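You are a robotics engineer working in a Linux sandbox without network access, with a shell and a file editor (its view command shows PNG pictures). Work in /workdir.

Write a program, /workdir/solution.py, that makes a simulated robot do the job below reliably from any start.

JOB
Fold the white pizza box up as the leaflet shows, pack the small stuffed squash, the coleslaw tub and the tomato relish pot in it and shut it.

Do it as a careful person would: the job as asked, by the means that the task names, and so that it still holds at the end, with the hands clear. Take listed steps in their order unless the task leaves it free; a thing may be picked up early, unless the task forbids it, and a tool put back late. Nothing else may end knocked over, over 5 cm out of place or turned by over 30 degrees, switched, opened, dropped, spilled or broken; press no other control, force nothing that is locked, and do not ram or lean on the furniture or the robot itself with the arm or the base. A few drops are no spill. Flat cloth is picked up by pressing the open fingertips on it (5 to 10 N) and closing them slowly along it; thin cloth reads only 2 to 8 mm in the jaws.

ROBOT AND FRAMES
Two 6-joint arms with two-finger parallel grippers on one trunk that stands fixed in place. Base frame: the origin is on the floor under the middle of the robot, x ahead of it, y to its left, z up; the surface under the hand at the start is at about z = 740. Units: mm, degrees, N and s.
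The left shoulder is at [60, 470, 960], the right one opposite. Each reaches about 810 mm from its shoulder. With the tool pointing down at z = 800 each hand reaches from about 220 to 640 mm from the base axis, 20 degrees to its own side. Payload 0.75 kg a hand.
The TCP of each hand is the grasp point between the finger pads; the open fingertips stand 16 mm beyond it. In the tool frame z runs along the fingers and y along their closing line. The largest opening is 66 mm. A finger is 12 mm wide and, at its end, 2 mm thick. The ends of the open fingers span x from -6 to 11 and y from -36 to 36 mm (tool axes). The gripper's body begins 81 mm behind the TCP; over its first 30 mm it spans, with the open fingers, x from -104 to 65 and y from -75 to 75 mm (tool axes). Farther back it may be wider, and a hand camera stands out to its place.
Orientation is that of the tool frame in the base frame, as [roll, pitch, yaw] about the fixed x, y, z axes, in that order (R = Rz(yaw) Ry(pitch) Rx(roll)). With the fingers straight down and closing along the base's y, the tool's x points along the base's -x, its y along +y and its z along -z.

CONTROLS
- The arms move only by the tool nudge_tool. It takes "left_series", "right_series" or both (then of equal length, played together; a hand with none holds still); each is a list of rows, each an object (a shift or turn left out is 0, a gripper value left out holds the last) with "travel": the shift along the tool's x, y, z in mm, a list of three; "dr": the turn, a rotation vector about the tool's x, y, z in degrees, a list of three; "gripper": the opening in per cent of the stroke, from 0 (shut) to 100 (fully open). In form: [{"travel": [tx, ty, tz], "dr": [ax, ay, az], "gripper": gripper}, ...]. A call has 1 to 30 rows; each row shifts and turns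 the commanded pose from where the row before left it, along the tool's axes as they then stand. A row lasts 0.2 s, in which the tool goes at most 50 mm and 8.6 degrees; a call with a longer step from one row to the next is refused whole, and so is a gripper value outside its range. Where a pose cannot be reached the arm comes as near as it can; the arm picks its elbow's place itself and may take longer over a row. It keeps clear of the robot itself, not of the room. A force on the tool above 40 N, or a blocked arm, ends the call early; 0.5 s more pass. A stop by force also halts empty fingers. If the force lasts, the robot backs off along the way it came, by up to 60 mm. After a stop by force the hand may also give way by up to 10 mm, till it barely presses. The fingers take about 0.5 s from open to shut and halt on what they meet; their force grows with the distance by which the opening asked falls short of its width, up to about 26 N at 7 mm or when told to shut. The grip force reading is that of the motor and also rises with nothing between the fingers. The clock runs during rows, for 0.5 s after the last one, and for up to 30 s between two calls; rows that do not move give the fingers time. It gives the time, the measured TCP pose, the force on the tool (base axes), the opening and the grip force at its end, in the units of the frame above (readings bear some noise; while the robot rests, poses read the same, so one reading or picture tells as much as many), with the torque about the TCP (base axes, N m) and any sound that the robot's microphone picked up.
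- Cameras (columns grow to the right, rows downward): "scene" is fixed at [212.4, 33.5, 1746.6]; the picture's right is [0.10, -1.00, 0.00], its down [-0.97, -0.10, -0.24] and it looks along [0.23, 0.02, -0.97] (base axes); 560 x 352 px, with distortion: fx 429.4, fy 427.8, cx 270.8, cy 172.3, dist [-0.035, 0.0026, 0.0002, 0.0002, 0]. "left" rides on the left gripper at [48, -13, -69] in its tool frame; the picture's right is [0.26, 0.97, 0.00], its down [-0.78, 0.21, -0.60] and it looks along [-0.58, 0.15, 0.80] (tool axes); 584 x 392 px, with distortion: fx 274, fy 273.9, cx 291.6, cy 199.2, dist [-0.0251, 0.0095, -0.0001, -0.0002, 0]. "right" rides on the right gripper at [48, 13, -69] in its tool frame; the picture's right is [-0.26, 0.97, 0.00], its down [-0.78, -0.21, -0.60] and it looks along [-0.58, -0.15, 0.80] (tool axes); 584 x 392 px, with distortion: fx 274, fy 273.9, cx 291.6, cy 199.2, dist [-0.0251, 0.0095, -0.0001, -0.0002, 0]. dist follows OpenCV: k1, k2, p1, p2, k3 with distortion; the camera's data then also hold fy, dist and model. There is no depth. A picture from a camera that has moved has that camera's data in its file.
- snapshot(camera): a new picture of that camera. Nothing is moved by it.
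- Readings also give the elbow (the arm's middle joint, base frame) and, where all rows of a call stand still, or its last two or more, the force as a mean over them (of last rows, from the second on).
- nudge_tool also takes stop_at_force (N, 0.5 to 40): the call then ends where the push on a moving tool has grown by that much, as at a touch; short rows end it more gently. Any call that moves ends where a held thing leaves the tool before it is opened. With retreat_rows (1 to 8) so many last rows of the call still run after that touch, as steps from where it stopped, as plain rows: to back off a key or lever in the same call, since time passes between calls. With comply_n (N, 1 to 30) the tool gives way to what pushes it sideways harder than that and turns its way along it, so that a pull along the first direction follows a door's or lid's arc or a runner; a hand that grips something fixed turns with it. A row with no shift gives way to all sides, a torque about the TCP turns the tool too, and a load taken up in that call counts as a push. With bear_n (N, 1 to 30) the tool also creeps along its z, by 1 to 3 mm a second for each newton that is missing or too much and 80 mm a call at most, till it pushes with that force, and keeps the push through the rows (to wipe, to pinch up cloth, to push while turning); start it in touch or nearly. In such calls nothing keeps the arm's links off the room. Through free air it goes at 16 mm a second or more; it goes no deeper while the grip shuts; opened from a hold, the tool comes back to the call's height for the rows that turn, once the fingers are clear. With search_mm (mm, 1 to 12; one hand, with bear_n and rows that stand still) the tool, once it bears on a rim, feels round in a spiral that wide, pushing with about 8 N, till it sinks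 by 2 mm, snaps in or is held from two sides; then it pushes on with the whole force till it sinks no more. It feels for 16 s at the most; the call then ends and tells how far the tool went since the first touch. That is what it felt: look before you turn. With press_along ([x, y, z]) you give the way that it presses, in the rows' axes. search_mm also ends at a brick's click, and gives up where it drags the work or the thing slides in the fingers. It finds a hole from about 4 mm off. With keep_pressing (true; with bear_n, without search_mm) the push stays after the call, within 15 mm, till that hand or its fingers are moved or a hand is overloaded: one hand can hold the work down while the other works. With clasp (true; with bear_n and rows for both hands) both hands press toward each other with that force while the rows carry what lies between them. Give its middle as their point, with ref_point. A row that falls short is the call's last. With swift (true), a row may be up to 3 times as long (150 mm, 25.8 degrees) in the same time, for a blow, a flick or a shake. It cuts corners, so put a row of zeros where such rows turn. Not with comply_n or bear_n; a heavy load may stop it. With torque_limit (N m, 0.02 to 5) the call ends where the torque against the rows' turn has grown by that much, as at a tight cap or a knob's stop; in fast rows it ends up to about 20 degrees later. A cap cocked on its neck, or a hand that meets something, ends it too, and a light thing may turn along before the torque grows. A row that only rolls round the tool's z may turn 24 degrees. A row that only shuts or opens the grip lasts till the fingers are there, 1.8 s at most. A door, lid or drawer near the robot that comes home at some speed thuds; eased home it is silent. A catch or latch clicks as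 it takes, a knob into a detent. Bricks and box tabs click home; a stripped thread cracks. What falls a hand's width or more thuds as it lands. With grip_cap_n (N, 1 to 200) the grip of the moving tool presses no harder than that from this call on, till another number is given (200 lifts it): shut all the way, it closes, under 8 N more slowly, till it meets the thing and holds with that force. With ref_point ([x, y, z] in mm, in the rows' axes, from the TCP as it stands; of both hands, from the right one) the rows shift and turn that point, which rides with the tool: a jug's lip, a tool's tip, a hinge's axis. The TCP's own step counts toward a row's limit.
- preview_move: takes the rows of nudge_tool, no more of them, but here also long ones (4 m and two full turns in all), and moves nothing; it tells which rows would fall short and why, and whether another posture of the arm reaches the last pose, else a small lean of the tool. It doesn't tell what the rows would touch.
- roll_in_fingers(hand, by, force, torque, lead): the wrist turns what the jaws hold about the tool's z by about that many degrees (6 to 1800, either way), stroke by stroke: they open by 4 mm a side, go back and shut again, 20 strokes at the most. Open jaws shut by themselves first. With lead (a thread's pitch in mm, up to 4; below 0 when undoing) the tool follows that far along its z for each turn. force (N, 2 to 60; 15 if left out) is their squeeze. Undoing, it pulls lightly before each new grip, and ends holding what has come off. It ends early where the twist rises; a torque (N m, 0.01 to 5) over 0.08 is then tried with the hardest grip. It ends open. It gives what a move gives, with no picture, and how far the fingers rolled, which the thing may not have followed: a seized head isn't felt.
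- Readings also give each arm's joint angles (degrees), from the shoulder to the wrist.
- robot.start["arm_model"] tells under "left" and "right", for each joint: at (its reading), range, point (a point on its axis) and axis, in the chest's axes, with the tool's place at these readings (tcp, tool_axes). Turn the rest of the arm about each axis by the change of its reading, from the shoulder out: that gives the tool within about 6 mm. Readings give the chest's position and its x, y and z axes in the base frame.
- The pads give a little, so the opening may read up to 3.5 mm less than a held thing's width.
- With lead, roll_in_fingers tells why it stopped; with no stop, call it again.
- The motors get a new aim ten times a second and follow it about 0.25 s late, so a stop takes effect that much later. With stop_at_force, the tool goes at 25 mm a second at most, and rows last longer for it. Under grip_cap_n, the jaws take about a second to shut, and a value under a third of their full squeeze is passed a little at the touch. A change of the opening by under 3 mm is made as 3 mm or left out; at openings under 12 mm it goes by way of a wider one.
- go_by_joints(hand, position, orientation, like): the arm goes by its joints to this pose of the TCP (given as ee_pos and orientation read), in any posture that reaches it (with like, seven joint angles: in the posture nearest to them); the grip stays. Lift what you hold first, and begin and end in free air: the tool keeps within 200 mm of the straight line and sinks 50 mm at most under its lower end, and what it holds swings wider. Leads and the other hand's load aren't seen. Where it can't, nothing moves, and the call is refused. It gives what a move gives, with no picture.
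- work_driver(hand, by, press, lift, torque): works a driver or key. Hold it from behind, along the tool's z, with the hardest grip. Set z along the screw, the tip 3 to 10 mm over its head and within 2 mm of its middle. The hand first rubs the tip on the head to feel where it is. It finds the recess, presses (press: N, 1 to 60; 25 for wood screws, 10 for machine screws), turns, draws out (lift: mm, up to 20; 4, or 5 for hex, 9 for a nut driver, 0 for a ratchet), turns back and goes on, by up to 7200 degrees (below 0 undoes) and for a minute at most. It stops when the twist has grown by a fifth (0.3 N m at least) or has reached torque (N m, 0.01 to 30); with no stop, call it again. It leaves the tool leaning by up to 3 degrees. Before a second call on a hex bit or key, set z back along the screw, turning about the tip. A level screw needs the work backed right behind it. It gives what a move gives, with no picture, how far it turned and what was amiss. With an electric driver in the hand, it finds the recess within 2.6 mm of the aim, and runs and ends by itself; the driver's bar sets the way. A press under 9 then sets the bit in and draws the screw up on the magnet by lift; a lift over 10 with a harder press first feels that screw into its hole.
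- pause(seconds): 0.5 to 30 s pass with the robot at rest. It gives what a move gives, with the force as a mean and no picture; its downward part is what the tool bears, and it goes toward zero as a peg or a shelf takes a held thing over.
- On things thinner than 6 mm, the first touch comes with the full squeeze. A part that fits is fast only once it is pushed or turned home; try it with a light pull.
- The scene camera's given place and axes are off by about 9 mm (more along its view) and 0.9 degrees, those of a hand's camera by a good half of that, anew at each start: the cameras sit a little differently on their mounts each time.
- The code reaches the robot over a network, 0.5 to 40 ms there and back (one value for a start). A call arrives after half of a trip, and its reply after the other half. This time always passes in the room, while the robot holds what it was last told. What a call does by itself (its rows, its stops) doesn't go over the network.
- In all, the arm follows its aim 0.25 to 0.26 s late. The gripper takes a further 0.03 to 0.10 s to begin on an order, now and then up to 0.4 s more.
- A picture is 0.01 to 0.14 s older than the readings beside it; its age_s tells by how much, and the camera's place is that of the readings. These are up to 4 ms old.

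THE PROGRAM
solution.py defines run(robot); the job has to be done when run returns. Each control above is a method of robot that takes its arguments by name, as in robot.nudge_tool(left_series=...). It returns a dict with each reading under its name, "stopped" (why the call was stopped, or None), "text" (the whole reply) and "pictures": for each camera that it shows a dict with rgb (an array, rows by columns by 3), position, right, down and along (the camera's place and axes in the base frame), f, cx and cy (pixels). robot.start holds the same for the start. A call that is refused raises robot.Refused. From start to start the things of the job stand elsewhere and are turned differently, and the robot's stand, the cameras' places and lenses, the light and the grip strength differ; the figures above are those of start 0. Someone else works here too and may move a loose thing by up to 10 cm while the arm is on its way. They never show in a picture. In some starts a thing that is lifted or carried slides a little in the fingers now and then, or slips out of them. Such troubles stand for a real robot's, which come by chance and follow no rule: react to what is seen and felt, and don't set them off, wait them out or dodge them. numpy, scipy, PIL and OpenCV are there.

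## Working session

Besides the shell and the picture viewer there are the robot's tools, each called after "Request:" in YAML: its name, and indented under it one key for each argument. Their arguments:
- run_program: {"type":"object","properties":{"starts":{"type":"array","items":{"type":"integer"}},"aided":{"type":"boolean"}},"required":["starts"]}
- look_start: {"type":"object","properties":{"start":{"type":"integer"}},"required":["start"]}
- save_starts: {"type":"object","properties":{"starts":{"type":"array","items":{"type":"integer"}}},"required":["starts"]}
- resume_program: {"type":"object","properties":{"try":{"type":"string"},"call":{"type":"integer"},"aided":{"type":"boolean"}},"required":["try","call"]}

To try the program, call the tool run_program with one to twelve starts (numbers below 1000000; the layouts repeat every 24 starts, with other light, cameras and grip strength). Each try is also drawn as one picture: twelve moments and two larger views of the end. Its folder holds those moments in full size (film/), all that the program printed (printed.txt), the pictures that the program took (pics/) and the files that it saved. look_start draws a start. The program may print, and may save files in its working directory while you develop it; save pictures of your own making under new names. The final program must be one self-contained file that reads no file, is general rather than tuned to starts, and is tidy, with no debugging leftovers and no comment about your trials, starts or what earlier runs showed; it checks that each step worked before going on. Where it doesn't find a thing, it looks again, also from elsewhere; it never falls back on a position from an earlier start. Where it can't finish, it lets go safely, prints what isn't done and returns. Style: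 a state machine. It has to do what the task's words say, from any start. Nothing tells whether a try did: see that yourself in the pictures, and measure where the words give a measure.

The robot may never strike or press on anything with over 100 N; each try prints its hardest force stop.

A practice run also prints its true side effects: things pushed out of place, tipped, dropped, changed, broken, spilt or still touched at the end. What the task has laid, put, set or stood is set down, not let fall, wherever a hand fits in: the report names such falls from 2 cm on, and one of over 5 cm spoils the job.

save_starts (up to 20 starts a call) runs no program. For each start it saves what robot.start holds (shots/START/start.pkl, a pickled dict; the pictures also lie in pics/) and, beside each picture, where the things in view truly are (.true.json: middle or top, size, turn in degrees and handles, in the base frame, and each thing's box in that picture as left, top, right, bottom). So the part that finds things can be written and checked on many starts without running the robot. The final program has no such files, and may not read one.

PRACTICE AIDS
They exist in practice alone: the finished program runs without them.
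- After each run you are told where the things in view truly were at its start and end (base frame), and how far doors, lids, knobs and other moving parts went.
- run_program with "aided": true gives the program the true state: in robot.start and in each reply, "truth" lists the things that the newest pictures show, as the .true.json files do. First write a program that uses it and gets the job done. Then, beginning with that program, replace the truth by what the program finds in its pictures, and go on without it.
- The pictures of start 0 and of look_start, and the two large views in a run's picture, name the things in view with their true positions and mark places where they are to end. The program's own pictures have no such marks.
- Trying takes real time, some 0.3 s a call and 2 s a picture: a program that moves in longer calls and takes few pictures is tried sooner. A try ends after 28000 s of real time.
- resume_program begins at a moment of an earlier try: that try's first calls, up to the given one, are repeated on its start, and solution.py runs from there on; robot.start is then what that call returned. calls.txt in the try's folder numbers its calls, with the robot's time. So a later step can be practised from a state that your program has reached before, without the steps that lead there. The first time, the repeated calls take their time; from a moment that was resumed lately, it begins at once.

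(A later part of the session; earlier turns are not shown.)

```bash
cd /workdir; cat mk.sh; cat dev/lib5.py; cat dev/p3.py
```

```text
#!/bin/bash
cd /workdir; cat dev/lib5.py dev/p3.py dev/p5.py dev/p6.py dev/p7.py dev/p8.py dev/p9.py dev/$1.py > solution.py
import numpy as np, cv2, json, pickle
from scipy.spatial.transform import Rotation as Rot
np.set_printoptions(precision=1,suppress=True,linewidth=200,formatter={'float':lambda v:'%.1f'%v})
def rpy(o): return Rot.from_euler('xyz',o,degrees=True).as_matrix()
def rv(v): return Rot.from_rotvec(np.array(v,float),degrees=True).as_matrix()
def rvec(R): return Rot.from_matrix(R).as_rotvec(degrees=True)
def unit(v): v=np.array(v,float); return v/np.linalg.norm(v)
def rx(a): a=np.radians(a); c,s=np.cos(a),np.sin(a); return np.array([[1,0,0],[0,c,-s],[0,s,c]])
def ry(a): a=np.radians(a); c,s=np.cos(a),np.sin(a); return np.array([[c,0,s],[0,1,0],[-s,0,c]])
def rz(a): a=np.radians(a); c,s=np.cos(a),np.sin(a); return np.array([[c,-s,0],[s,c,0],[0,0,1]])
def frame(z,y):
    z=unit(z); y=np.array(y,float); y=unit(y-z*(y@z)); return np.column_stack([np.cross(y,z),y,z])
DOWN=frame([0,0,-1],[0,1,0])
def tipv(side,op): return np.array([4.6,side*op/2,14.6])
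def print(*a):
    with open('out.txt','a') as f: f.write(' '.join(str(x) for x in a)+'\n')
L1,L2,L3,OFF=305.94,300.,200.,11.31
LO=np.array([-175,-104,2,-175,-105,-175.]); HI=np.array([175,70,178,175,126,175.])
PLAY=np.array([.14,.66,.4,.1,.2,.15])
def fk(h,q):
    s=1 if h=='right' else -1
    W=rz(s*q[0]); e=np.array([60,-470*s,960.])+W@ry(q[1]+OFF)@[0,0,L1]; F=W@ry(q[1]+q[2]); R=F@rz(s*q[3])@ry(q[4])@rz(s*q[5])
    return e+F@[0,0,L2]+L3*R[:,2],R
def ik(h,p,R):
    s=1 if h=='right' else -1
    w=p-L3*R[:,2]-[60,-470*s,960.]
    a=np.degrees(np.arctan2(w[1],w[0])); r=np.hypot(w[0],w[1]); d=np.linalg.norm(w)
    c=np.clip((d*d-L1*L1-L2*L2)/(2*L1*L2),-1,1); el=np.degrees(np.arccos(c))
    up=np.degrees(np.arctan2(r,w[2])-np.arctan2(L2*np.sqrt(1-c*c),L1+L2*c))
    M=(rz(a)@ry(up+el)).T@R
    return np.array([s*a,up-OFF,el+OFF,s*np.degrees(np.arctan2(M[1,2],M[0,2])),np.degrees(np.arccos(np.clip(M[2,2],-1,1))),s*np.degrees(np.arctan2(M[2,1],-M[2,0]))])
SOFT=np.array([.8,.17,.3,.6,.25,1.5])
def jac(h,q):
    p,R=fk(h,q); J=[]
    for j in range(6):
        p2,R2=fk(h,q+np.eye(6)[j]*.01); J.append(np.r_[(p2-p)/1000,np.radians(rvec(R2@R.T))]/np.radians(.01))
    return np.array(J).T
class Abort(Exception): pass
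class Arm:
    def __init__(s,h,rd):
        s.h=h; s.dp=np.zeros(3); s.dR=np.eye(3); s.play=np.zeros(6); s.bias=np.zeros(6); s.read(rd); s.sync()
    def read(s,rd):
        s.rp=np.array(rd[s.h+'_ee_pos']); s.rR=rpy(rd[s.h+'_orientation']); s.op=rd[s.h+'_opening']; s.F=np.array(rd[s.h+'_contact_force']); s.gf=rd[s.h+'_gripper_force']; s.q=ik(s.h,s.rp,s.rR)
    def sync(s): s.sent=(s.rp,s.rR); s.goal=s.pose(); s.qd=s.q; s.play=s.play*0; s.bias=np.zeros(6); s.gain=np.ones(6); s.trim=np.zeros(3); s.ff=0; s.push=np.zeros(3); s.width=s.grip=s.op
    def settle(s,V):
        """take the pose and push that are read as the aim"""
        s.goal=s.pose(); s.qd=s.q; s.push=np.array([0,0,-V]); s.bias=ik(s.h,*s.sent)-s.q-s.play-SOFT*(jac(s.h,s.q)[:3].T@s.push)
    def pose(s): return s.rp+s.dp,s.dR@s.rR
    def joints(s,p,R): return ik(s.h,p-s.dp,s.dR.T@R)
    def tip(s,side=0): p,R=s.pose(); return p+R@tipv(side,s.op)
    def rows(s,wps,step,turn,comp):
        p,R=s.goal; sp,sR=s.sent; qd=s.qd; play=s.play; f=s.push; w=s.width; gs=s.grip; out=[]; due=gs
        for x in wps:
            if not isinstance(x,dict): x=dict(tip=(p if x[0] is None else np.array(x[0],float)),R=R if len(x)<2 or x[1] is None else x[1],w=x[2] if len(x)>2 else w,side=None,F=x[3] if len(x)>3 else f,g=None)
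            off=(lambda w:tipv(x['side'],w)) if x['side'] is not None else (lambda w:np.zeros(3))
            t=p+R@off(w); d=rvec(R.T@x['R']); F=np.array(x['F'],float)
            n=max(1,int(np.ceil(max(np.linalg.norm(x['tip']-x['R']@off(x['w'])-p)/step,np.linalg.norm(d)/turn,np.linalg.norm(F-f)/7,abs(x['w']-w)/(11 if F.any() or f.any() else 66))-1e-6)))
            dt,df,dw=(x['tip']-t)/n,(F-f)/n,(x['w']-w)/n
            for i in range(n):
                R=R@rv(d/n); t=t+dt; f=f+df; w+=dw; p=t-R@off(w); q=s.joints(p,R)
                if np.any(q<LO+1) or np.any(q>HI-1) or q[2]<25 or q[4]<8: print('LIMIT',s.h,q,p); raise Abort
                if np.abs(f).max()>1e-6: ff=SOFT*(jac(s.h,q)[:3].T@(f+s.trim*min(1,np.linalg.norm(f)/14)))
                else: f=0*f; ff=0
                if comp: play=np.clip(play+1.5*(q-qd),-PLAY,PLAY)
                play=np.clip(play+1.5*(ff-s.ff),-PLAY,PLAY); s.ff=ff; qd=q; cp,cR=fk(s.h,q+ff+play+s.bias)
                dr=rvec(sR.T@cR); dv=sR.T@(cp-sp); k=max(1,np.linalg.norm(dr)/8.5,np.linalg.norm(dv)/49)
                row={'travel':(dv/k).tolist(),'dr':(dr/k).tolist()}; sp,sR=sp+sR@dv/k,sR@rv(dr/k)
                if x['g'] is not None: due=x['g']
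                if due>62.5: due=66
                if abs(due-gs)>=3: gs=due; row['gripper']=float(np.clip(gs/.66,0,100))
                due=w if x['g'] is None else x['g']
                out.append((row,(p,R),(sp,sR),qd,play,f,w,gs))
        if due>62.5: due=66
        if abs(due-gs)>=2 or due==66!=gs: out.append(({'travel':[0,0,0],'gripper':float(np.clip(due/.66,0,100))},*out[-1][1:-1],due))
        return out
class Bot:
    def __init__(s,robot):
        s.log=[]; s.seen={}; s.shots=[]; s.r=robot; s.last=robot.start; s.arms={h:Arm(h,s.last) for h in('left','right')}; s.L=s.arms['left']; s.R=s.arms['right']
        s.R.dp=np.array([.4,.6,-1.3]); s.R.dR=rv([1.1,.44,-2.36]); s.L.dp=np.array([0,0,-7.6]); s.R.sync(); s.L.sync()
    def take(s,rd):
        s.last=rd
        for a in s.arms.values(): a.read(rd)
        return rd
    def go(s,left=None,right=None,step=35,turn=6,tag=None,free=False,comp=True,**kw):
        ser={h:s.arms[h].rows(w,step,turn,comp) for h,w in(('left',left),('right',right)) if w}
        n=max(len(v) for v in ser.values())
        for h,v in ser.items():
            while len(v)<n: v.append(({'travel':[0,0,0]},*v[-1][1:]))
        for i in range(0,n,30):
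            s.take(s.r.nudge_tool(**{h+'_series':[x[0] for x in v[i:i+30]] for h,v in ser.items()},**kw))
            for h,v in ser.items(): a=s.arms[h]; a.goal,a.sent,a.qd,a.play,a.push,a.width,a.grip=v[min(i+29,n-1)][1:]
            if s.last['stopped'] or 'out of reach' in s.last['text']:
                print('STOP',s.last['stopped'],[l for l in s.last['text'].split('\n') if 'reach' in l])
                if not s.last['stopped']: raise Abort
                for h in ser: s.arms[h].sync()
                break
        extra=[l for l in s.last['text'].split('\n') if not l.startswith(('left_','right_','chest','time','truth','stops so')) and 'joints allow' not in l]
        if extra and tag is None: print(*extra)
        for h in ser:
            a=s.arms[h]
            s.log.append((h,tag,ik(h,*a.sent),a.q,a.F,s.last[h+'_moment'],a.play,a.bias)); pickle.dump(s.log,open('log.pkl','wb'))
            if free and not s.last['stopped'] and np.linalg.norm(a.F)<9:
                m=abs(a.play)>.95*PLAY; a.bias=a.bias+m*a.gain*(a.qd-a.q); a.gain=np.where(m,.6,a.gain)
            if tag is not None: print(tag,h[0],'e',a.pose()[0]-a.goal[0],'tips',*([a.tip(1),a.tip(-1)] if a.op>3 else [a.tip()]),'F',a.F,'op',a.op,a.gf,s.tr(),*extra)
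        return s.last
    def bear(s,wps,n=3,tag=None,**kw):
        """rows under load, in short calls, with the push trimmed by the reading"""
        a=s.R
        for i in range(0,len(wps),n):
            s.go(right=wps[i:i+n],tag=tag,**kw)
            if s.last['stopped']: return False
            e=a.push+a.F; e[2]+=4*(1-a.play[1]/PLAY[1])
            a.trim=np.clip(a.trim+np.array([.3,.3,.5])*e,[-5,-5,-8],[5,5,14])
        return True
    def tr(s):
        T={t['name'][16:]:t for t in s.last.get('truth',[]) if t['name'].startswith('white')}
        return ' '.join([f"{''.join(x[0] for x in n.split())}={T[n]['now']:.0f}" for n in T if abs(T[n].get('now',0)-s.seen.get(n,0))>=1.5 and s.seen.update({n:T[n]['now']}) is None]+([f"box {T['']['centre'][0]:.0f},{T['']['centre'][1]:.0f},{T['']['centre'][2]:.0f} {T['']['yaw']%360-180:.0f} {T['']['tilt']}"] if '' in T else []))
    def snap(s,c):
        r=s.r.snapshot(camera=c)
        if 'truth' in r: s.last['truth']=r['truth']
        s.shots.append((c,r['pictures'][c],{k:v for k,v in s.last.items() if k!='pictures'})); pickle.dump(s.shots,open('shots.pkl','wb'))
        return r['pictures'][c]
    def pause(s,t): s.take(s.r.pause(seconds=t)); print('pause',s.tr())
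def box(b):
    t=[t for t in b.last['truth'] if t['name']=='white pizza box'][0]; return np.array([*t['centre'][:2],740.]),rz(t['yaw']-180)
def lean(d,t):
    d=unit([d[0],d[1],0]); t=np.radians(t); return frame(d*np.sin(t)+[0,0,-np.cos(t)],np.cross([0,0,1],d))
def at(tip,R,op=0,side=0,F=(0,0,0),g=None): return dict(tip=np.array(tip,float),R=R,w=op,side=side,F=F,g=g)
def run(robot):
    try: main(Bot(robot))
    except Abort: pass
def angle(b,n): return [t['now'] for t in b.last['truth'] if t['name']=='white pizza box '+n][0]
Z=np.array([0,0,1.])
class Lever:
    def __init__(s,b,cr,out,side=1,V=24):
        s.b=b; s.cr=cr; s.out=out; s.ax=np.cross(out,Z); s.R=frame(-Z,out*side); s.side=side; s.V=V; s.a=0
    def W(s,tau,w,V=None,up=0,H=0,g=None,a=None):
        V=s.V if V is None else V; A=s.cr-s.out*(s.a if a is None else a)+Z*(1.4+up)
        return at(A,rv(s.ax*tau)@s.R,w,-s.side,-Z*V-s.out*H,g)
    def wid(s,tau,h,d):
        t=np.radians(tau); p=np.array([s.a+h*np.sin(t),1.4+h*np.cos(t)]); u=np.array([-np.cos(t),np.sin(t)])
        return -p@u+np.sqrt((p@u)**2-p@p+d*d)-.1*h
    def land(s,a,tau=-2.3,hi=80,o=0):
        s.a=a; b=s.b; g=b.R.goal[0]
        travel(b,s.W(tau,66,0,hi,a=a-o)); b.go(right=[s.W(tau,66,0,12,a=a-o)],free=True,turn=8)
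        b.go(right=[s.W(tau,66,0,6)],free=True)
        b.go(right=[s.W(tau,66,0),s.W(tau,66)],tag='load')
    def stroke(s,d,rest,top=38,cap=10,h0=0):
        h=d*np.sin(np.radians(rest))+h0; t0=0 if rest else -2.3
        s.b.go(right=[s.W(t0,s.wid(t0,h,d),H=5,g=0)]*3+[s.W(t,s.wid(t,h,d),H=5,g=0) for t in np.linspace(t0,top,7)[1:]],turn=8,tag='stroke',grip_cap_n=cap)
    def back(s,top=38,tau=1):
        w=s.b.R.op
        s.b.go(right=[s.W(top,w,18,H=3,g=w+4),s.W(top-7,min(66,w+16),18,H=2),s.W(top-21,66,18,H=2),s.W(tau,66,H=2)],turn=8,tag='back')
    def close(s,tau,ws,cap=14): s.b.go(right=[s.W(tau,w,20,H=5) for w in ws],tag='close',grip_cap_n=cap)
    def shift(s,a):
        s.b.go(right=[s.W(3,66,0),s.W(3,66,0,6),s.W(3,66,0,6,a=a)],free=True); s.a=a
        s.b.go(right=[s.W(3,66,0),s.W(3,66)],tag='load')
    def sweep(s,pts): s.b.go(right=[s.W(t,w,H=H) for t,w,H in pts],tag='sweep',grip_cap_n=200)
    def leave(s,pts=()):
        s.b.go(right=[s.W(t,w,18) for t,w in pts]+[s.W(3,66,14),s.W(3,66,0),s.W(3,66,0,5,a=s.a-6),s.W(3,66,0,80,a=s.a-6)],turn=8,tag='left',free=True)
def drag(b,to,yaw=0):
    C,B=box(b); R=B@DOWN; T=np.array([*to,740.]); Q=rz(yaw)@DOWN
    def W(C,R,V,up=0): return at(C+Z*(2.8+up),R,66,0,-Z*V)
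    b.go(right=[W(C,R,0,60),W(C,R,0,8)],free=True)
    b.go(right=[W(C,R,0),W(C,R,14)],tag='load'); b.go(right=[W(T,Q,14)],step=15,tag='drag')
    b.go(right=[W(T,Q,0),W(T,Q,0,90)],tag='up',free=True)
def side(b,sx,fing):
    C,B=box(b); L=Lever(b,C+B@[101.5*sx,0,1.4],B@[sx,0,0],fing); d=48.6
    L.land(66-d-4); L.stroke(d,0); L.back(); L.stroke(d,21); L.back(); L.stroke(d,32); L.close(38,[29,24,20,17,17]); L.back()
    L.shift(40); L.sweep([(15,60,3),(28,50,5),(33,42,6),(35,34,6),(35,28,6),(33,24,6),(30,22,5)]); b.pause(5); L.leave([(35,34),(28,55)])
def pick(b,Rs,p):
    """finger choice by wrist roll margin"""
    return min((1,-1),key=lambda f:max(abs(b.R.joints(p,R(f))[5]) for R in Rs))
def ear(b,sx,sy,A=(-30,25),end=122,V=26):
    C,B=box(b); O=C+B@[101.5*sx,83.3*sy,2.8]; u=B@[0,sy,0]; v=B@[-sx,0,0]; A=np.array(A,float); P=O+u*A[0]+v*A[1]
    fing=pick(b,[lambda f,t=t:frame(-Z,f*(u*np.cos(t)+v*np.sin(t))) for t in (-.9,0,.8)],P)
    def W(th,w,lean,V=V,up=0):
        t=np.radians(th); y=u*np.cos(t)+v*np.sin(t); n=v*np.cos(t)-u*np.sin(t)
        if np.cross(fing*y,-Z)@n<0: lean=lean*1.6
        return at(P+Z*(up+5*np.sin(np.radians(lean))),rv(np.cross(y,Z)*4)@frame(-unit(Z-n*np.tan(np.radians(lean))),fing*y),w,-fing,-Z*V)
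    def S(ps,r,lean,V=V):
        t=np.radians(ps); e=r*np.array([np.cos(t),np.sin(t)])+4*np.array([np.sin(t),-np.cos(t)])-A
        return W(np.degrees(np.arctan2(e[1],e[0])),min(66,np.linalg.norm(e)),lean,V)
    travel(b,W(-50,66,14,0,80))
    b.go(right=[W(-50,66,14,0,8)],free=True,turn=8)
    b.go(right=[W(-50,66,14,0),W(-50,66,14)])
    b.go(right=[S(0,29,14),S(15,30,14),S(30,31,14),S(45,32,12),S(60,33,9)],turn=8,tag='ear60',grip_cap_n=200)
    b.go(right=[S(75,34,6),S(90,35,3),S(105,36,0),S(end,37,0)],turn=8,tag='earend'); b.pause(3)
    b.go(right=[S(105,36,0),S(90,36,0),S(55,33,0),S(55,33,0,0)],turn=8)
    b.go(right=[(b.R.goal[0]+Z*80,None,66)],tag='left',free=True)
def travel(b,wp,h='right',zmin=835):
    """to a waypoint by joint interpolation, at height"""
    a=b.arms[h]; g,R=a.goal; p=wp['tip']-wp['R']@tipv(wp['side'],wp['w']); top=np.r_[g[:2],max(g[2],zmin)]
    q0,q1=a.joints(top,R),a.joints(p,wp['R']); n=int(max(np.abs(q1-q0).max()/25,1))+1
    way=[(top,None)]
    for i in range(1,n):
        x,Q=fk(h,q0+(q1-q0)*i/n); x=x+a.dp; x[2]=max(x[2],min(top[2],p[2])); way.append((x,a.dR@Q))
    b.go(**{h:way+[wp]},free=True,turn=8,step=45)
```

```bash
cd /workdir; cat dev/p5.py dev/p6.py dev/p7.py dev/p8.py
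```

```text
def sind(a): return np.sin(np.radians(a))
def cosd(a): return np.cos(np.radians(a))
class Fold:
    def __init__(s,b,cr,out,d,side=None,soft=10,V=27,H=2,top=47,cap=10):
        s.b=b; s.cr=cr; s.out=out; s.ax=np.cross(out,Z); s.d=d; s.soft=soft; s.V=V; s.H=H; s.top=top; s.cap=cap; s.a=0; s.hold=0; s.dV=0
        s.side=side or pick(b,[lambda f,t=t:rv(s.ax*t)@frame(-Z,out*f) for t in(0,top)],cr); s.R=frame(-Z,out*s.side)
    def W(s,tau,w,V=None,up=0,H=0,g=None,a=None):
        V=s.V if V is None else V; A=s.cr-s.out*(s.a if a is None else a)+Z*(1.4+up)
        return at(A,rv(s.ax*tau)@s.R,w,-s.side,-Z*V-s.out*H,g)
    def span(s,phi,tau):
        """opening with the flap's edge on the outer finger"""
        h=s.d*sind(phi-tau)-s.a*sind(tau); return s.a*cosd(tau)+s.d*cosd(phi-tau)-.1*h+1.4*abs(sind(phi-tau))
    def stuck(s,rest,tau): return tau+np.degrees(np.arcsin(min(1,(s.a*sind(tau)+s.d*sind(rest))/s.d)))
    def far(s,rest): return 66-s.d*cosd(rest)+.1*s.d*sind(rest)-(4 if rest<5 else 1)
    def land(s,a,tau,o=0):
        s.a=a; b=s.b
        travel(b,s.W(tau,66,0,80,a=a-o)); b.go(right=[s.W(tau,66,0,10,a=a-o),s.W(tau,66,0,6)],free=True,turn=8)
        s.load(tau)
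    def load(s,tau):
        b=s.b; a=b.R; a.trim=a.trim*0; b.bear([s.W(tau,66,0),s.W(tau,66,16)],tag='touch')
        s.cr=s.cr+Z*(a.tip(-s.side)[2]-s.cr[2]-1.4)
        b.bear([s.W(tau,66,H=s.H)],tag='load')
    def shift(s,a,tau=0):
        s.b.go(right=[s.W(tau,66,0),s.W(tau,66,0,6),s.W(tau,66,0,6,a=a)],free=True); s.a=a
        s.load(tau)
    def follow(s,slip=0):
        s.cr=s.cr+s.out*((s.b.R.tip(-s.side)-s.cr)@s.out+s.a-slip)
    def stroke(s,rest,goal,slack=11):
        b=s.b; top=s.top if rest>5 else s.top-3; t0=0 if rest>5 else -2.3; ts=np.linspace(t0,top,10); slides=s.stuck(rest,top)>top+42
        path=[(t,s.span(min(goal,s.stuck(rest,t),t+max(45,rest+(goal-top-rest)*t/top)),t)) for t in ts]
        b.bear([s.W(*path[0],H=s.H,g=path[0][1]-slack)]*3,grip_cap_n=s.cap,tag='grip')
        b.bear([s.W(t,w-2,H=s.H,g=w-slack) for t,w in path[1:]],tag='stroke')
        phi=s.stuck(rest,top)
        if slides and goal>100:
            w=s.span(goal,top); b.go(right=[s.W(top,x,H=s.H) for x in np.linspace(b.R.op,w,5)[1:]]+[s.W(top,w,H=s.H)],tag='close',grip_cap_n=14)
            ph=np.arange(top,top+100.); phi=ph[np.argmin(abs(s.span(ph,top)-b.R.op))]
        if s.hold: b.pause(s.hold)
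        w=b.R.op
        b.go(right=[s.W(top,w,22,g=w+4)]+[s.W(t,66-max(0,62-w)*max(0,t/top)**(1.4 if rest>5 else 4),20) for t in np.linspace(top,0,7)[1:-1]]+[s.W(0,66,18)],turn=8,tag='back %.0f'%phi)
        return phi
    def arc(s,phi,r):
        x,z=s.a+r*cosd(phi)+2.4*sind(phi),r*sind(phi)-2.4*cosd(phi)-1.4
        return min(s.top,np.degrees(np.arctan2(z,x))),np.hypot(x,z)
    def sweep(s,goal,r=28,hold=2):
        b=s.b; pts=[(15,62),(28,54)]+[s.arc(p,r) for p in np.linspace(110,goal,6)]
        b.go(right=[s.W(t,w,26,H=s.H) for t,w in pts],tag='sweep',grip_cap_n=200); b.pause(hold)
        b.go(right=[s.W(t,min(66,w+3),18) for t,w in pts[-2::-1]]+[s.W(3,66,14)],turn=8,tag='back')
    def flatten(s,r=30,hold=3):
        b=s.b; pts=[(15,62),(28,54)]+[s.arc(p,r) for p in np.linspace(110,150,4)]
        if not b.bear([s.W(t,w,24,H=s.H) for t,w in pts],tag='sweep',grip_cap_n=200): return
        def O(phi,tau,w,V,H=0,up=0): return at(s.cr+s.out*(r*cosd(phi)+2.4*sind(phi))+Z*(r*sind(phi)-2.4*cosd(phi)+up),rv(s.ax*tau)@s.R,w,s.side,-Z*V-s.out*H)
        b.go(right=[O(155,14,38,20,4),O(178,-3,42,22,2)],tag='flat'); b.pause(hold)
        b.go(right=[O(160,-3,42,12,2),O(135,-3,46,5,2),O(110,-3,50,0),O(85,-3,56,0),O(70,0,66,0,up=8),O(70,0,66,0,up=60)],step=10,tag='left',free=True)
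    def leave(s):
        s.b.go(right=[s.W(3,66,0),s.W(3,66,0,5,a=s.a-6),s.W(3,66,0,80,a=s.a-6)],turn=8,tag='left',free=True)
    def ratchet(s,goal,rest=0,look=None):
        s.land(s.far(rest),-2.3 if rest<5 else 0,0 if rest<5 else 8)
        for i in range(6):
            phi=s.stroke(rest,goal); rest=.56*(phi-s.soft); s.follow(6)
            if look: s.cr=np.r_[look()[:2],s.cr[2]]
            if phi>goal-12: break
            s.shift(s.far(rest))
        return rest
def lock(b,al,de,X=-10,r=42):
    C,B=box(b); out=B@[0,1,0]; ax=np.cross(out,Z); R=frame(-Z,out)
    y0=86.6+49*cosd(al)+r*cosd(de)+2.4*sind(de); z0=1.4+49*sind(al)+r*sind(de)-2.4*cosd(de)
    def W(y,z,tau,w,V=0,g=None): return at(C+B@[X,y,z],rv(ax*tau)@R,w,-1,-Z*V,g)
    travel(b,W(y0+6,z0+35,-35,66)); b.go(right=[W(y0+4,z0+5,-35,66)],free=True,tag='pre')
    b.go(right=[W(y0,z0,-35,66,1),W(y0-10,z0-4,-35,60,2)],step=6,tag='1',grip_cap_n=200)
    b.go(right=[W(72,68,-35,44,4)],step=6,tag='2')
    b.go(right=[W(60,60,-28,40,6)],step=6,tag='3')
    b.go(right=[W(52,51,-20,38,8)],step=6,tag='3b')
    b.go(right=[W(50,40,-13,36,8)],step=6,tag='4')
    if b.R.F[2]>22: return
    b.go(right=[W(52,29,-7,33,8),W(57,21,0,28,6)],step=6,tag='5')
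    if b.last['stopped']: return
    b.go(right=[W(64,15,2,21,5),W(70,13,4,14,4)],step=6,tag='6')
    b.go(right=[W(77,12,5,8,4,g=0)]*4,step=6,tag='7'); b.snap('right')
    b.go(right=[W(72,14,3,20)],tag='open'); b.go(right=[W(60,14,0,44),W(60,85,0,44),W(50,100,0,66)],tag='up',free=True)
class Fold2(Fold):
    def first(s,cap=12):
        b=s.b; a=b.R; s.a=s.far(0); a.trim=a.trim*0
        travel(b,s.W(-7,66,0,80)); b.go(right=[s.W(-7,66,0,16),s.W(-7,66,0,11)],free=True,turn=8)
        b.bear([s.W(-7,66,0,5),s.W(-7,66,20,5)]); zo=a.tip(s.side)[2]
        b.bear([s.W(1,66,20)]); zi=a.tip(-s.side)[2]
        s.cr=np.r_[s.cr[:2],zi-1.4]; t0=-np.degrees((zi-zo)/66); print('rock',zo,zi,t0)
        b.bear([s.W(t0,66,H=s.H)],tag='load'); s.t0=t0; s.cap=cap
    def stroke(s,rest,goal,slack=11,top=None):
        b=s.b; top=top or (s.top if rest>5 else s.top-3); t0=0 if rest>5 else s.t0; ts=np.linspace(t0,top,10); slides=s.stuck(rest,top)>top+42
        path=[(t,s.span(min(goal,s.stuck(rest,t),t+max(45,rest+(goal-top-rest)*t/top)),t)) for t in ts]
        b.bear([s.W(*path[0],H=s.H,g=path[0][1]-slack)]*3,grip_cap_n=s.cap,tag='grip')
        b.bear([s.W(t,w-2,H=s.H,g=w-slack) for t,w in path[1:]],tag='stroke')
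        phi=s.stuck(rest,top)
        if slides and goal>100:
            w=s.span(goal,top); b.go(right=[s.W(top,x,H=s.H) for x in np.linspace(b.R.op,w,5)[1:]]+[s.W(top,w,H=s.H)],tag='close',grip_cap_n=14)
        w=b.R.op
        b.go(right=[s.W(top,w,22,g=w+4)]+[s.W(t,66-max(0,62-w)*max(0,t/top)**(1.4 if rest>5 else 4),20) for t in np.linspace(top,0,7)[1:-1]]+[s.W(0,66,18)],turn=8,tag='back %.0f'%phi)
def bear(s,wps,n=3,tag=None,**kw):
    a=s.R
    for i in range(0,len(wps),n):
        w=wps[i:i+n]; V=-w[-1]['F'][2]
        k=dict(bear_n=V-4,press_along=(w[len(w)//2]['R'].T@-Z).tolist()) if V>=18 and a.push[2]<-12 else {}
        s.go(right=w,tag=tag,**k,**kw)
        if s.last['stopped']: return False
    return True
Bot.bear=bear
def slide(b,to,yaw=0):
    C,B=box(b); T=np.array([*to,740.]); Q=rz(yaw)
    def W(C,B,z,w,g=None): return at(C+B@[0,83,z],B@DOWN,w,0,g=g)
    travel(b,W(C,B,90,40)); b.go(right=[W(C,B,28,40)],free=True); b.go(right=[W(C,B,28,9,0)]*3,grip_cap_n=200)
    b.go(right=[W(T,Q,29,9,0)],step=25,tag='slid'); b.go(right=[W(T,Q,29,40)]*2+[W(T,Q,90,66)],free=True)
def over(b,name,cr,out,d,goal):
    C,B=box(b); L=Fold2(b,C+B@[*cr,1.4],B@[*out,0],d,H=2); L.cap=11
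    for i in range(4):
        rest=angle(b,name); C,B=box(b); L.cr=np.r_[(C+B@[*cr,0])[:2],L.cr[2]]; A=min(L.far(rest)-2,48)
        if i: L.shift(A)
        else: L.land(A,0,6)
        C,B=box(b); L.a=(C+B@[*cr,0]-b.R.tip(-L.side))@L.out; L.follow(0); print('a',L.a,rest)
        if rest>52: L.sweep(goal,27,8); break
        L.stroke(rest,125)
    L.leave(); b.snap('right')
def lidpt(t,r,off):
    d=np.array([0,-cosd(t),sind(t)]); n=np.array([0,sind(t),cosd(t)]); w=min(t,90)
    return np.array([0,-86.6-49*cosd(w),1.4+49*sind(w)])+r*d+off*n
def anchor(b,X=-20,Y=25,t=24,V=16):
    C,B=box(b); P=C+B@[X,Y,2.8]; R=frame(B@unit([.2,-1,0])*sind(t)-Z*cosd(t),B@[0,1,0])
    travel(b,at(P+Z*90,R,0),'left'); b.go(left=[at(P+Z*10,R,0)],free=True)
    b.go(left=[at(P,R,0),at(P,R,0,F=-Z*V)],tag='anchor')
def lift(b,top=55):
    C,B=box(b); f=angle(b,'lid flap'); ax=B@[1,0,0]; R0=lean(B@[1,0,0],0)
    def W(t,tilt,w,dep=10,g=None): return at(C+B@lidpt(t,163.1+(40.5-dep)*cosd(f),(40.5-dep)*sind(f)),rv(-ax*tilt)@R0,w,0,g=g)
    travel(b,W(0,-5,40,-50)); b.go(right=[W(0,-5,40)],free=True)
    b.go(right=[W(0,-5,3,g=0)]*4,grip_cap_n=10,tag='pinch')
    for ts in((10,20),(30,40),(50,top)): b.go(right=[W(t,-5+t*.72,3,g=0) for t in ts],step=20,tag='lift')
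    b.pause(3)
    b.go(right=[W(top,-5+top*.72,40)]*2+[W(top,-5+top*.72,40,-30)],tag='open')
    b.go(right=[(b.R.goal[0]+B@[0,-60,60],lean(B@[1,0,0],0))],tag='away',free=True)
def lift(b,sx=1,r=75,top=90):
    C,B=box(b); f=angle(b,'left lid wing' if sx>0 else 'right lid wing'); ax=B@[1,0,0]; R0=frame(-Z,B@[-1,0,0])
    if (R0[:,0]@B[:,1])>0: R0=frame(-Z,B@[1,0,0])
    def W(t,w,h=22,g=None): return at(C+B@(lidpt(t,r,h)+[sx*(97.3+26*cosd(f)),0,0]),rv(-ax*max(0,t-25)*.5)@R0,w,0,g=g)
    travel(b,W(0,40,90)); b.go(right=[W(0,40)],free=True)
    b.go(right=[W(0,3,g=0)]*4,grip_cap_n=14,tag='pinch')
    for ts in((10,20),(30,40),(50,60),(70,80),(85,top)): b.go(right=[W(t,3,g=0) for t in ts],step=20,tag='lift')
    b.pause(6)
    b.go(right=[W(t,3,g=0) for t in(80,70,60,50)],step=20,tag='down')
    b.go(right=[W(50,30)]*2+[W(50,30,60)],tag='open')
    b.go(right=[(b.R.goal[0]+[0,0,110],None)],tag='away',free=True)
def ear2(b,sx,sy=-1,A=(-22,63),V=20):
    C,B=box(b); O=C+B@[101.5*sx,83.3*sy,2.8]; u=B@[0,sy,0]; v=B@[-sx,0,0]; A=np.array(A,float); P=O+u*A[0]+v*A[1]
    fing=pick(b,[lambda f,t=t:frame(-Z,f*(u*np.cos(t)+v*np.sin(t))) for t in (-.5,-1.8)],P)
    def S(q,V=V,up=0):
        e=np.array(q)-A; y=unit(u*e[0]+v*e[1])
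        return at(P+Z*up,rv(np.cross(y,Z)*5)@frame(-Z,fing*y),min(66,np.linalg.norm(e)),-fing,-Z*V)
    pts=[(37,32),(24,33),(10,35),(-5,35),(-18,32),(-28,27),(-32,24)]
    travel(b,S(pts[0],0,80)); b.go(right=[S(pts[0],0,8)],free=True,turn=8); b.go(right=[S(pts[0],0),S(pts[0])])
    b.go(right=[S(q) for q in pts[1:4]],turn=8,tag='e',grip_cap_n=200); b.go(right=[S(q) for q in pts[4:]],turn=8,tag='e'); b.pause(5)
    b.go(right=[S(q) for q in pts[-2:1:-1]]+[S((22,33)),S((22,33),0),S((22,33),0,80)],turn=8,tag='left')
    b.go(right=[(None,None,66)],free=True)
def shut(b,r=100):
    C,B=box(b); t0=angle(b,'back wall'); a=b.R
    def W(t,off=-2,F=(0,0,0),dr=0): return at(C+B@lidpt(t,r+dr,off-3),lean(B@[0,1,0],max(0,62-max(0,t-50)*.7)),66,0,F)
    g=a.goal[0]; b.go(right=[(g+B@[0,-170,20],None,66)],free=True)
    w=W(t0,-25); w['tip']=w['tip']-w['R'][:,2]*90; travel(b,w); b.go(right=[W(t0,-18)],tag='pre',free=True)
    for ts in((t0,60,70),(80,90),(100,112)): b.go(right=[W(t) for t in ts],step=15,tag='push')
    p,R=b.L.goal; b.go(left=[(p,R,0,(0,0,0)),(p-R[:,2]*75,R),(p+B@[0,200,130],R)],tag='off')
    for ts in((120,130),(140,150),(160,170)): b.go(right=[W(t) for t in ts],step=15,tag='push'); 
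    b.snap('scene')
    b.go(right=[W(180,2,-Z*10,4)],step=15,tag='press'); b.pause(4)
    b.go(right=[W(180,2,dr=4),W(180,-100)],step=15,tag='up'); b.pause(4)
def shut(b,r=113):
    C,B=box(b); t0=angle(b,'back wall'); a=b.R; ax=B@[1,0,0]
    fing=pick(b,[lambda f,t=t:rv(ax*t)@frame(-Z,B@[0,f,0]) for t in(75,10)],C+B@lidpt(90,r,0))
    def W(t,w=66,off=-1.4,T=0,V=0,dr=0):
        tilt=np.clip(160-t,12,75)
        return at(C+B@lidpt(t,r+dr,off),rv(ax*tilt)@frame(-Z,B@[0,fing,0]),w,-fing,B@[0,cosd(t),-sind(t)]*T-Z*V)
    g=a.goal[0]; b.go(right=[(g+B@[0,-170,20],None,66)],free=True)
    w=W(t0,66,-8); w['tip']=w['tip']-w['R'][:,2]*90; travel(b,w); b.go(right=[W(t0,66,-8)],tag='pre',free=True)
    for ts in((t0,50,60,70),(80,90,97)): b.go(right=[W(t) for t in ts],step=15,tag='push')
    b.go(right=[W(97,46),W(97,46),W(97,46,T=8)],tag='fork',grip_cap_n=200); b.snap('right')
    p,R=b.L.goal; b.go(left=[(p,R,0,(0,0,0)),(p-R[:,2]*75,R)],tag='off'); b.go(left=[(p+B@[0,200,130],R)],tag='off')
    b.go(right=[W(105,46,T=7),W(115,46,T=5),W(125,46,T=3)],step=15,tag='push')
    for ts in((135,142),(150,160),(170,175)): b.go(right=[W(t,66 if t>145 else 50) for t in ts],step=15,tag='push'); 
    b.snap('scene')
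    b.go(right=[W(180,66,1.4,0,10,4)],step=15,tag='press'); b.pause(4)
    b.go(right=[W(180,66,1.4,dr=4),W(180,66,-100)],step=15,tag='up'); b.pause(4)
def wing(b,name,sx,goal=88,hang=False):
    C,B=box(b); cr=(sx*97.3,-232); L=Fold2(b,C+B@[*cr,1.4],B@[sx,0,0],40.2,H=2,V=24)
    if hang: L.t0=-6; L.cap=11; L.land(L.far(0),-6)
    else: L.first(12)
    L.stroke(0,60,top=30)
    for i in range(3):
        rest=angle(b,name)
        if rest>40: break
        C,B=box(b); L.cr=np.r_[(C+B@[*cr,0])[:2],L.cr[2]]; L.shift(L.far(rest)-2)
        C,B=box(b); L.a=(C+B@[*cr,0]-b.R.tip(-L.side))@L.out; L.follow(0); print('a',L.a,rest)
        ts=np.linspace(0,45,46); top=ts[np.argmax(np.r_[[L.stuck(rest,t)>=goal for t in ts[:-1]],True])]
        path=[(t,L.span(min(goal,L.stuck(rest,t)),t)) for t in np.linspace(0,top,7)]
        b.bear([L.W(*path[0],H=2,g=path[0][1]-6)]*3,grip_cap_n=12,tag='grip')
        b.bear([L.W(t,w,H=2,g=w-(5 if t<top*.7 else 3)) for t,w in path[1:]],tag='stroke %.0f'%top); b.pause(5)
        w=b.R.op; b.go(right=[L.W(top,w,22,g=w+4)]+[L.W(t,66-max(0,62-w)*max(0,t/top)**1.4,20) for t in np.linspace(top,0,5)[1:-1]]+[L.W(0,66,18)],turn=8,tag='back')
    L.leave()
def flap(b):
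    C,B=box(b); cr=(0,-298.7); name='lid flap'; L=Fold2(b,C+B@[*cr,1.4],B@[0,-1,0],40.5,H=2,V=24); L.first(12); L.stroke(0,60,top=30)
    for i in range(4):
        rest=angle(b,name); C,B=box(b); L.cr=np.r_[(C+B@[*cr,0])[:2],L.cr[2]]; L.shift(min(L.far(rest)-2,48))
        C,B=box(b); L.a=(C+B@[*cr,0]-b.R.tip(-L.side))@L.out; L.follow(0); print('a',L.a,rest)
        if rest>52: L.sweep(178,27,10); break
        L.stroke(rest,125)
    L.leave()
def raise_lid(b,top=50):
    C,B=box(b); f=angle(b,'lid flap'); ax=B@[1,0,0]; R0=lean(B@[1,0,0],0)
    def W(t,w,dep=10,g=None): return at(C+B@lidpt(t,163.1+(40.5-dep)*cosd(f),(40.5-dep)*sind(f)),rv(-ax*t*.75)@R0,w,0,g=g)
    travel(b,W(0,40,-50)); b.go(right=[W(0,40)],free=True)
    b.go(right=[W(0,10)],grip_cap_n=200); b.go(right=[W(0,3,g=0)]*5,grip_cap_n=8.5,tag='pinch')
    for ts in((10,20),(30,40),(top,)): b.go(right=[W(t,3,g=0) for t in ts],step=20,tag='lift')
    b.pause(3); b.go(right=[W(t,3,g=0) for t in(40,30,25)],step=20,tag='down')
    b.go(right=[W(25,40)]*2+[W(25,40,-40)],tag='open')
def crease(b,r=113,end=152):
    C,B=box(b); t0=angle(b,'back wall'); a=b.R; ax=B@[1,0,0]
    fing=pick(b,[lambda f,t=t:rv(ax*t)@frame(-Z,B@[0,f,0]) for t in(75,10)],C+B@lidpt(90,r,0))
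    def W(t,w=66,off=-1.4,T=0,V=0,dr=0):
        tilt=np.clip(160-t,12,75)
        return at(C+B@lidpt(t,r+dr,off),rv(ax*tilt)@frame(-Z,B@[0,fing,0]),w,-fing,B@[0,cosd(t),-sind(t)]*T-Z*V)
    if t0<10: raise Abort
    g=a.goal[0]; b.go(right=[(g+B@[0,-100,40],None,66)],free=True)
    w=W(t0,66,-12,dr=15); w['tip']=w['tip']-w['R'][:,2]*90; travel(b,w); b.go(right=[W(t0,66,-12,dr=15)],tag='pre',free=True)
    for ts in((t0,30,40,50,60,70),(80,90,97)): b.go(right=[W(t,dr=np.clip((70-t)/3,0,15)) for t in ts],step=15,tag='push')
    b.go(right=[W(97,46),W(97,46),W(97,46,T=8)],tag='fork',grip_cap_n=200)
    p,R=b.L.goal; b.go(left=[(p,R,0,(0,0,0)),(p-R[:,2]*85,R)],tag='off'); b.go(left=[(p+B@[0,200,130],R)],tag='off')
    b.go(right=[W(105,46,T=7),W(115,46,T=5),W(125,46,T=3)],step=15,tag='push')
    b.go(right=[W(t,50) for t in (135,145,end)],step=15,tag='push'); b.pause(10)
    b.go(right=[W(t,52) for t in (140,130,120)],step=15,tag='back')
    b.go(right=[W(t,66,-1.4-(120-t)*.9) for t in (110,100,90,80)],step=15,tag='back')
    p,R=a.goal; b.go(right=[(p-R[:,2]*50,R)],tag='away')
def raise_lid(b,sx=1,r=75,top=62):
    C,B=box(b); ax=B@[1,0,0]; fing=sx*(1 if (frame(-Z,B@[1,0,0])[:,0]@B[:,1])<0 else -1); R0=frame(-Z,B@[sx*fing,0,0])
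    def W(t,w,h=7,g=None,a=2): return at(C+B@(lidpt(t,r,h)+[sx*(97.3-a),0,0]),rv(-ax*t*.45)@R0,w,-fing,g=g)
    travel(b,W(0,50,90,a=6)); b.go(right=[W(0,50,5,a=6)],free=True)
    b.go(right=[W(0,w,h,a=a) for w,h,a in((36,5,4),(28,6,3),(20,8,2),(12,9,2))]+[W(0,3,9,g=0)]*3,grip_cap_n=16,tag='pinch')
    for ts in((10,20),(30,40),(50,top)): b.go(right=[W(t,3,9,g=0) for t in ts],step=20,tag='lift')
    b.pause(4); b.go(right=[W(t,3,9,g=0) for t in(50,40,32)],step=20,tag='down')
    b.go(right=[W(32,w,9,a=5) for w in(15,30,45,50)],tag='open'); b.go(right=[(b.R.goal[0]+Z*90,None)],tag='up')
```

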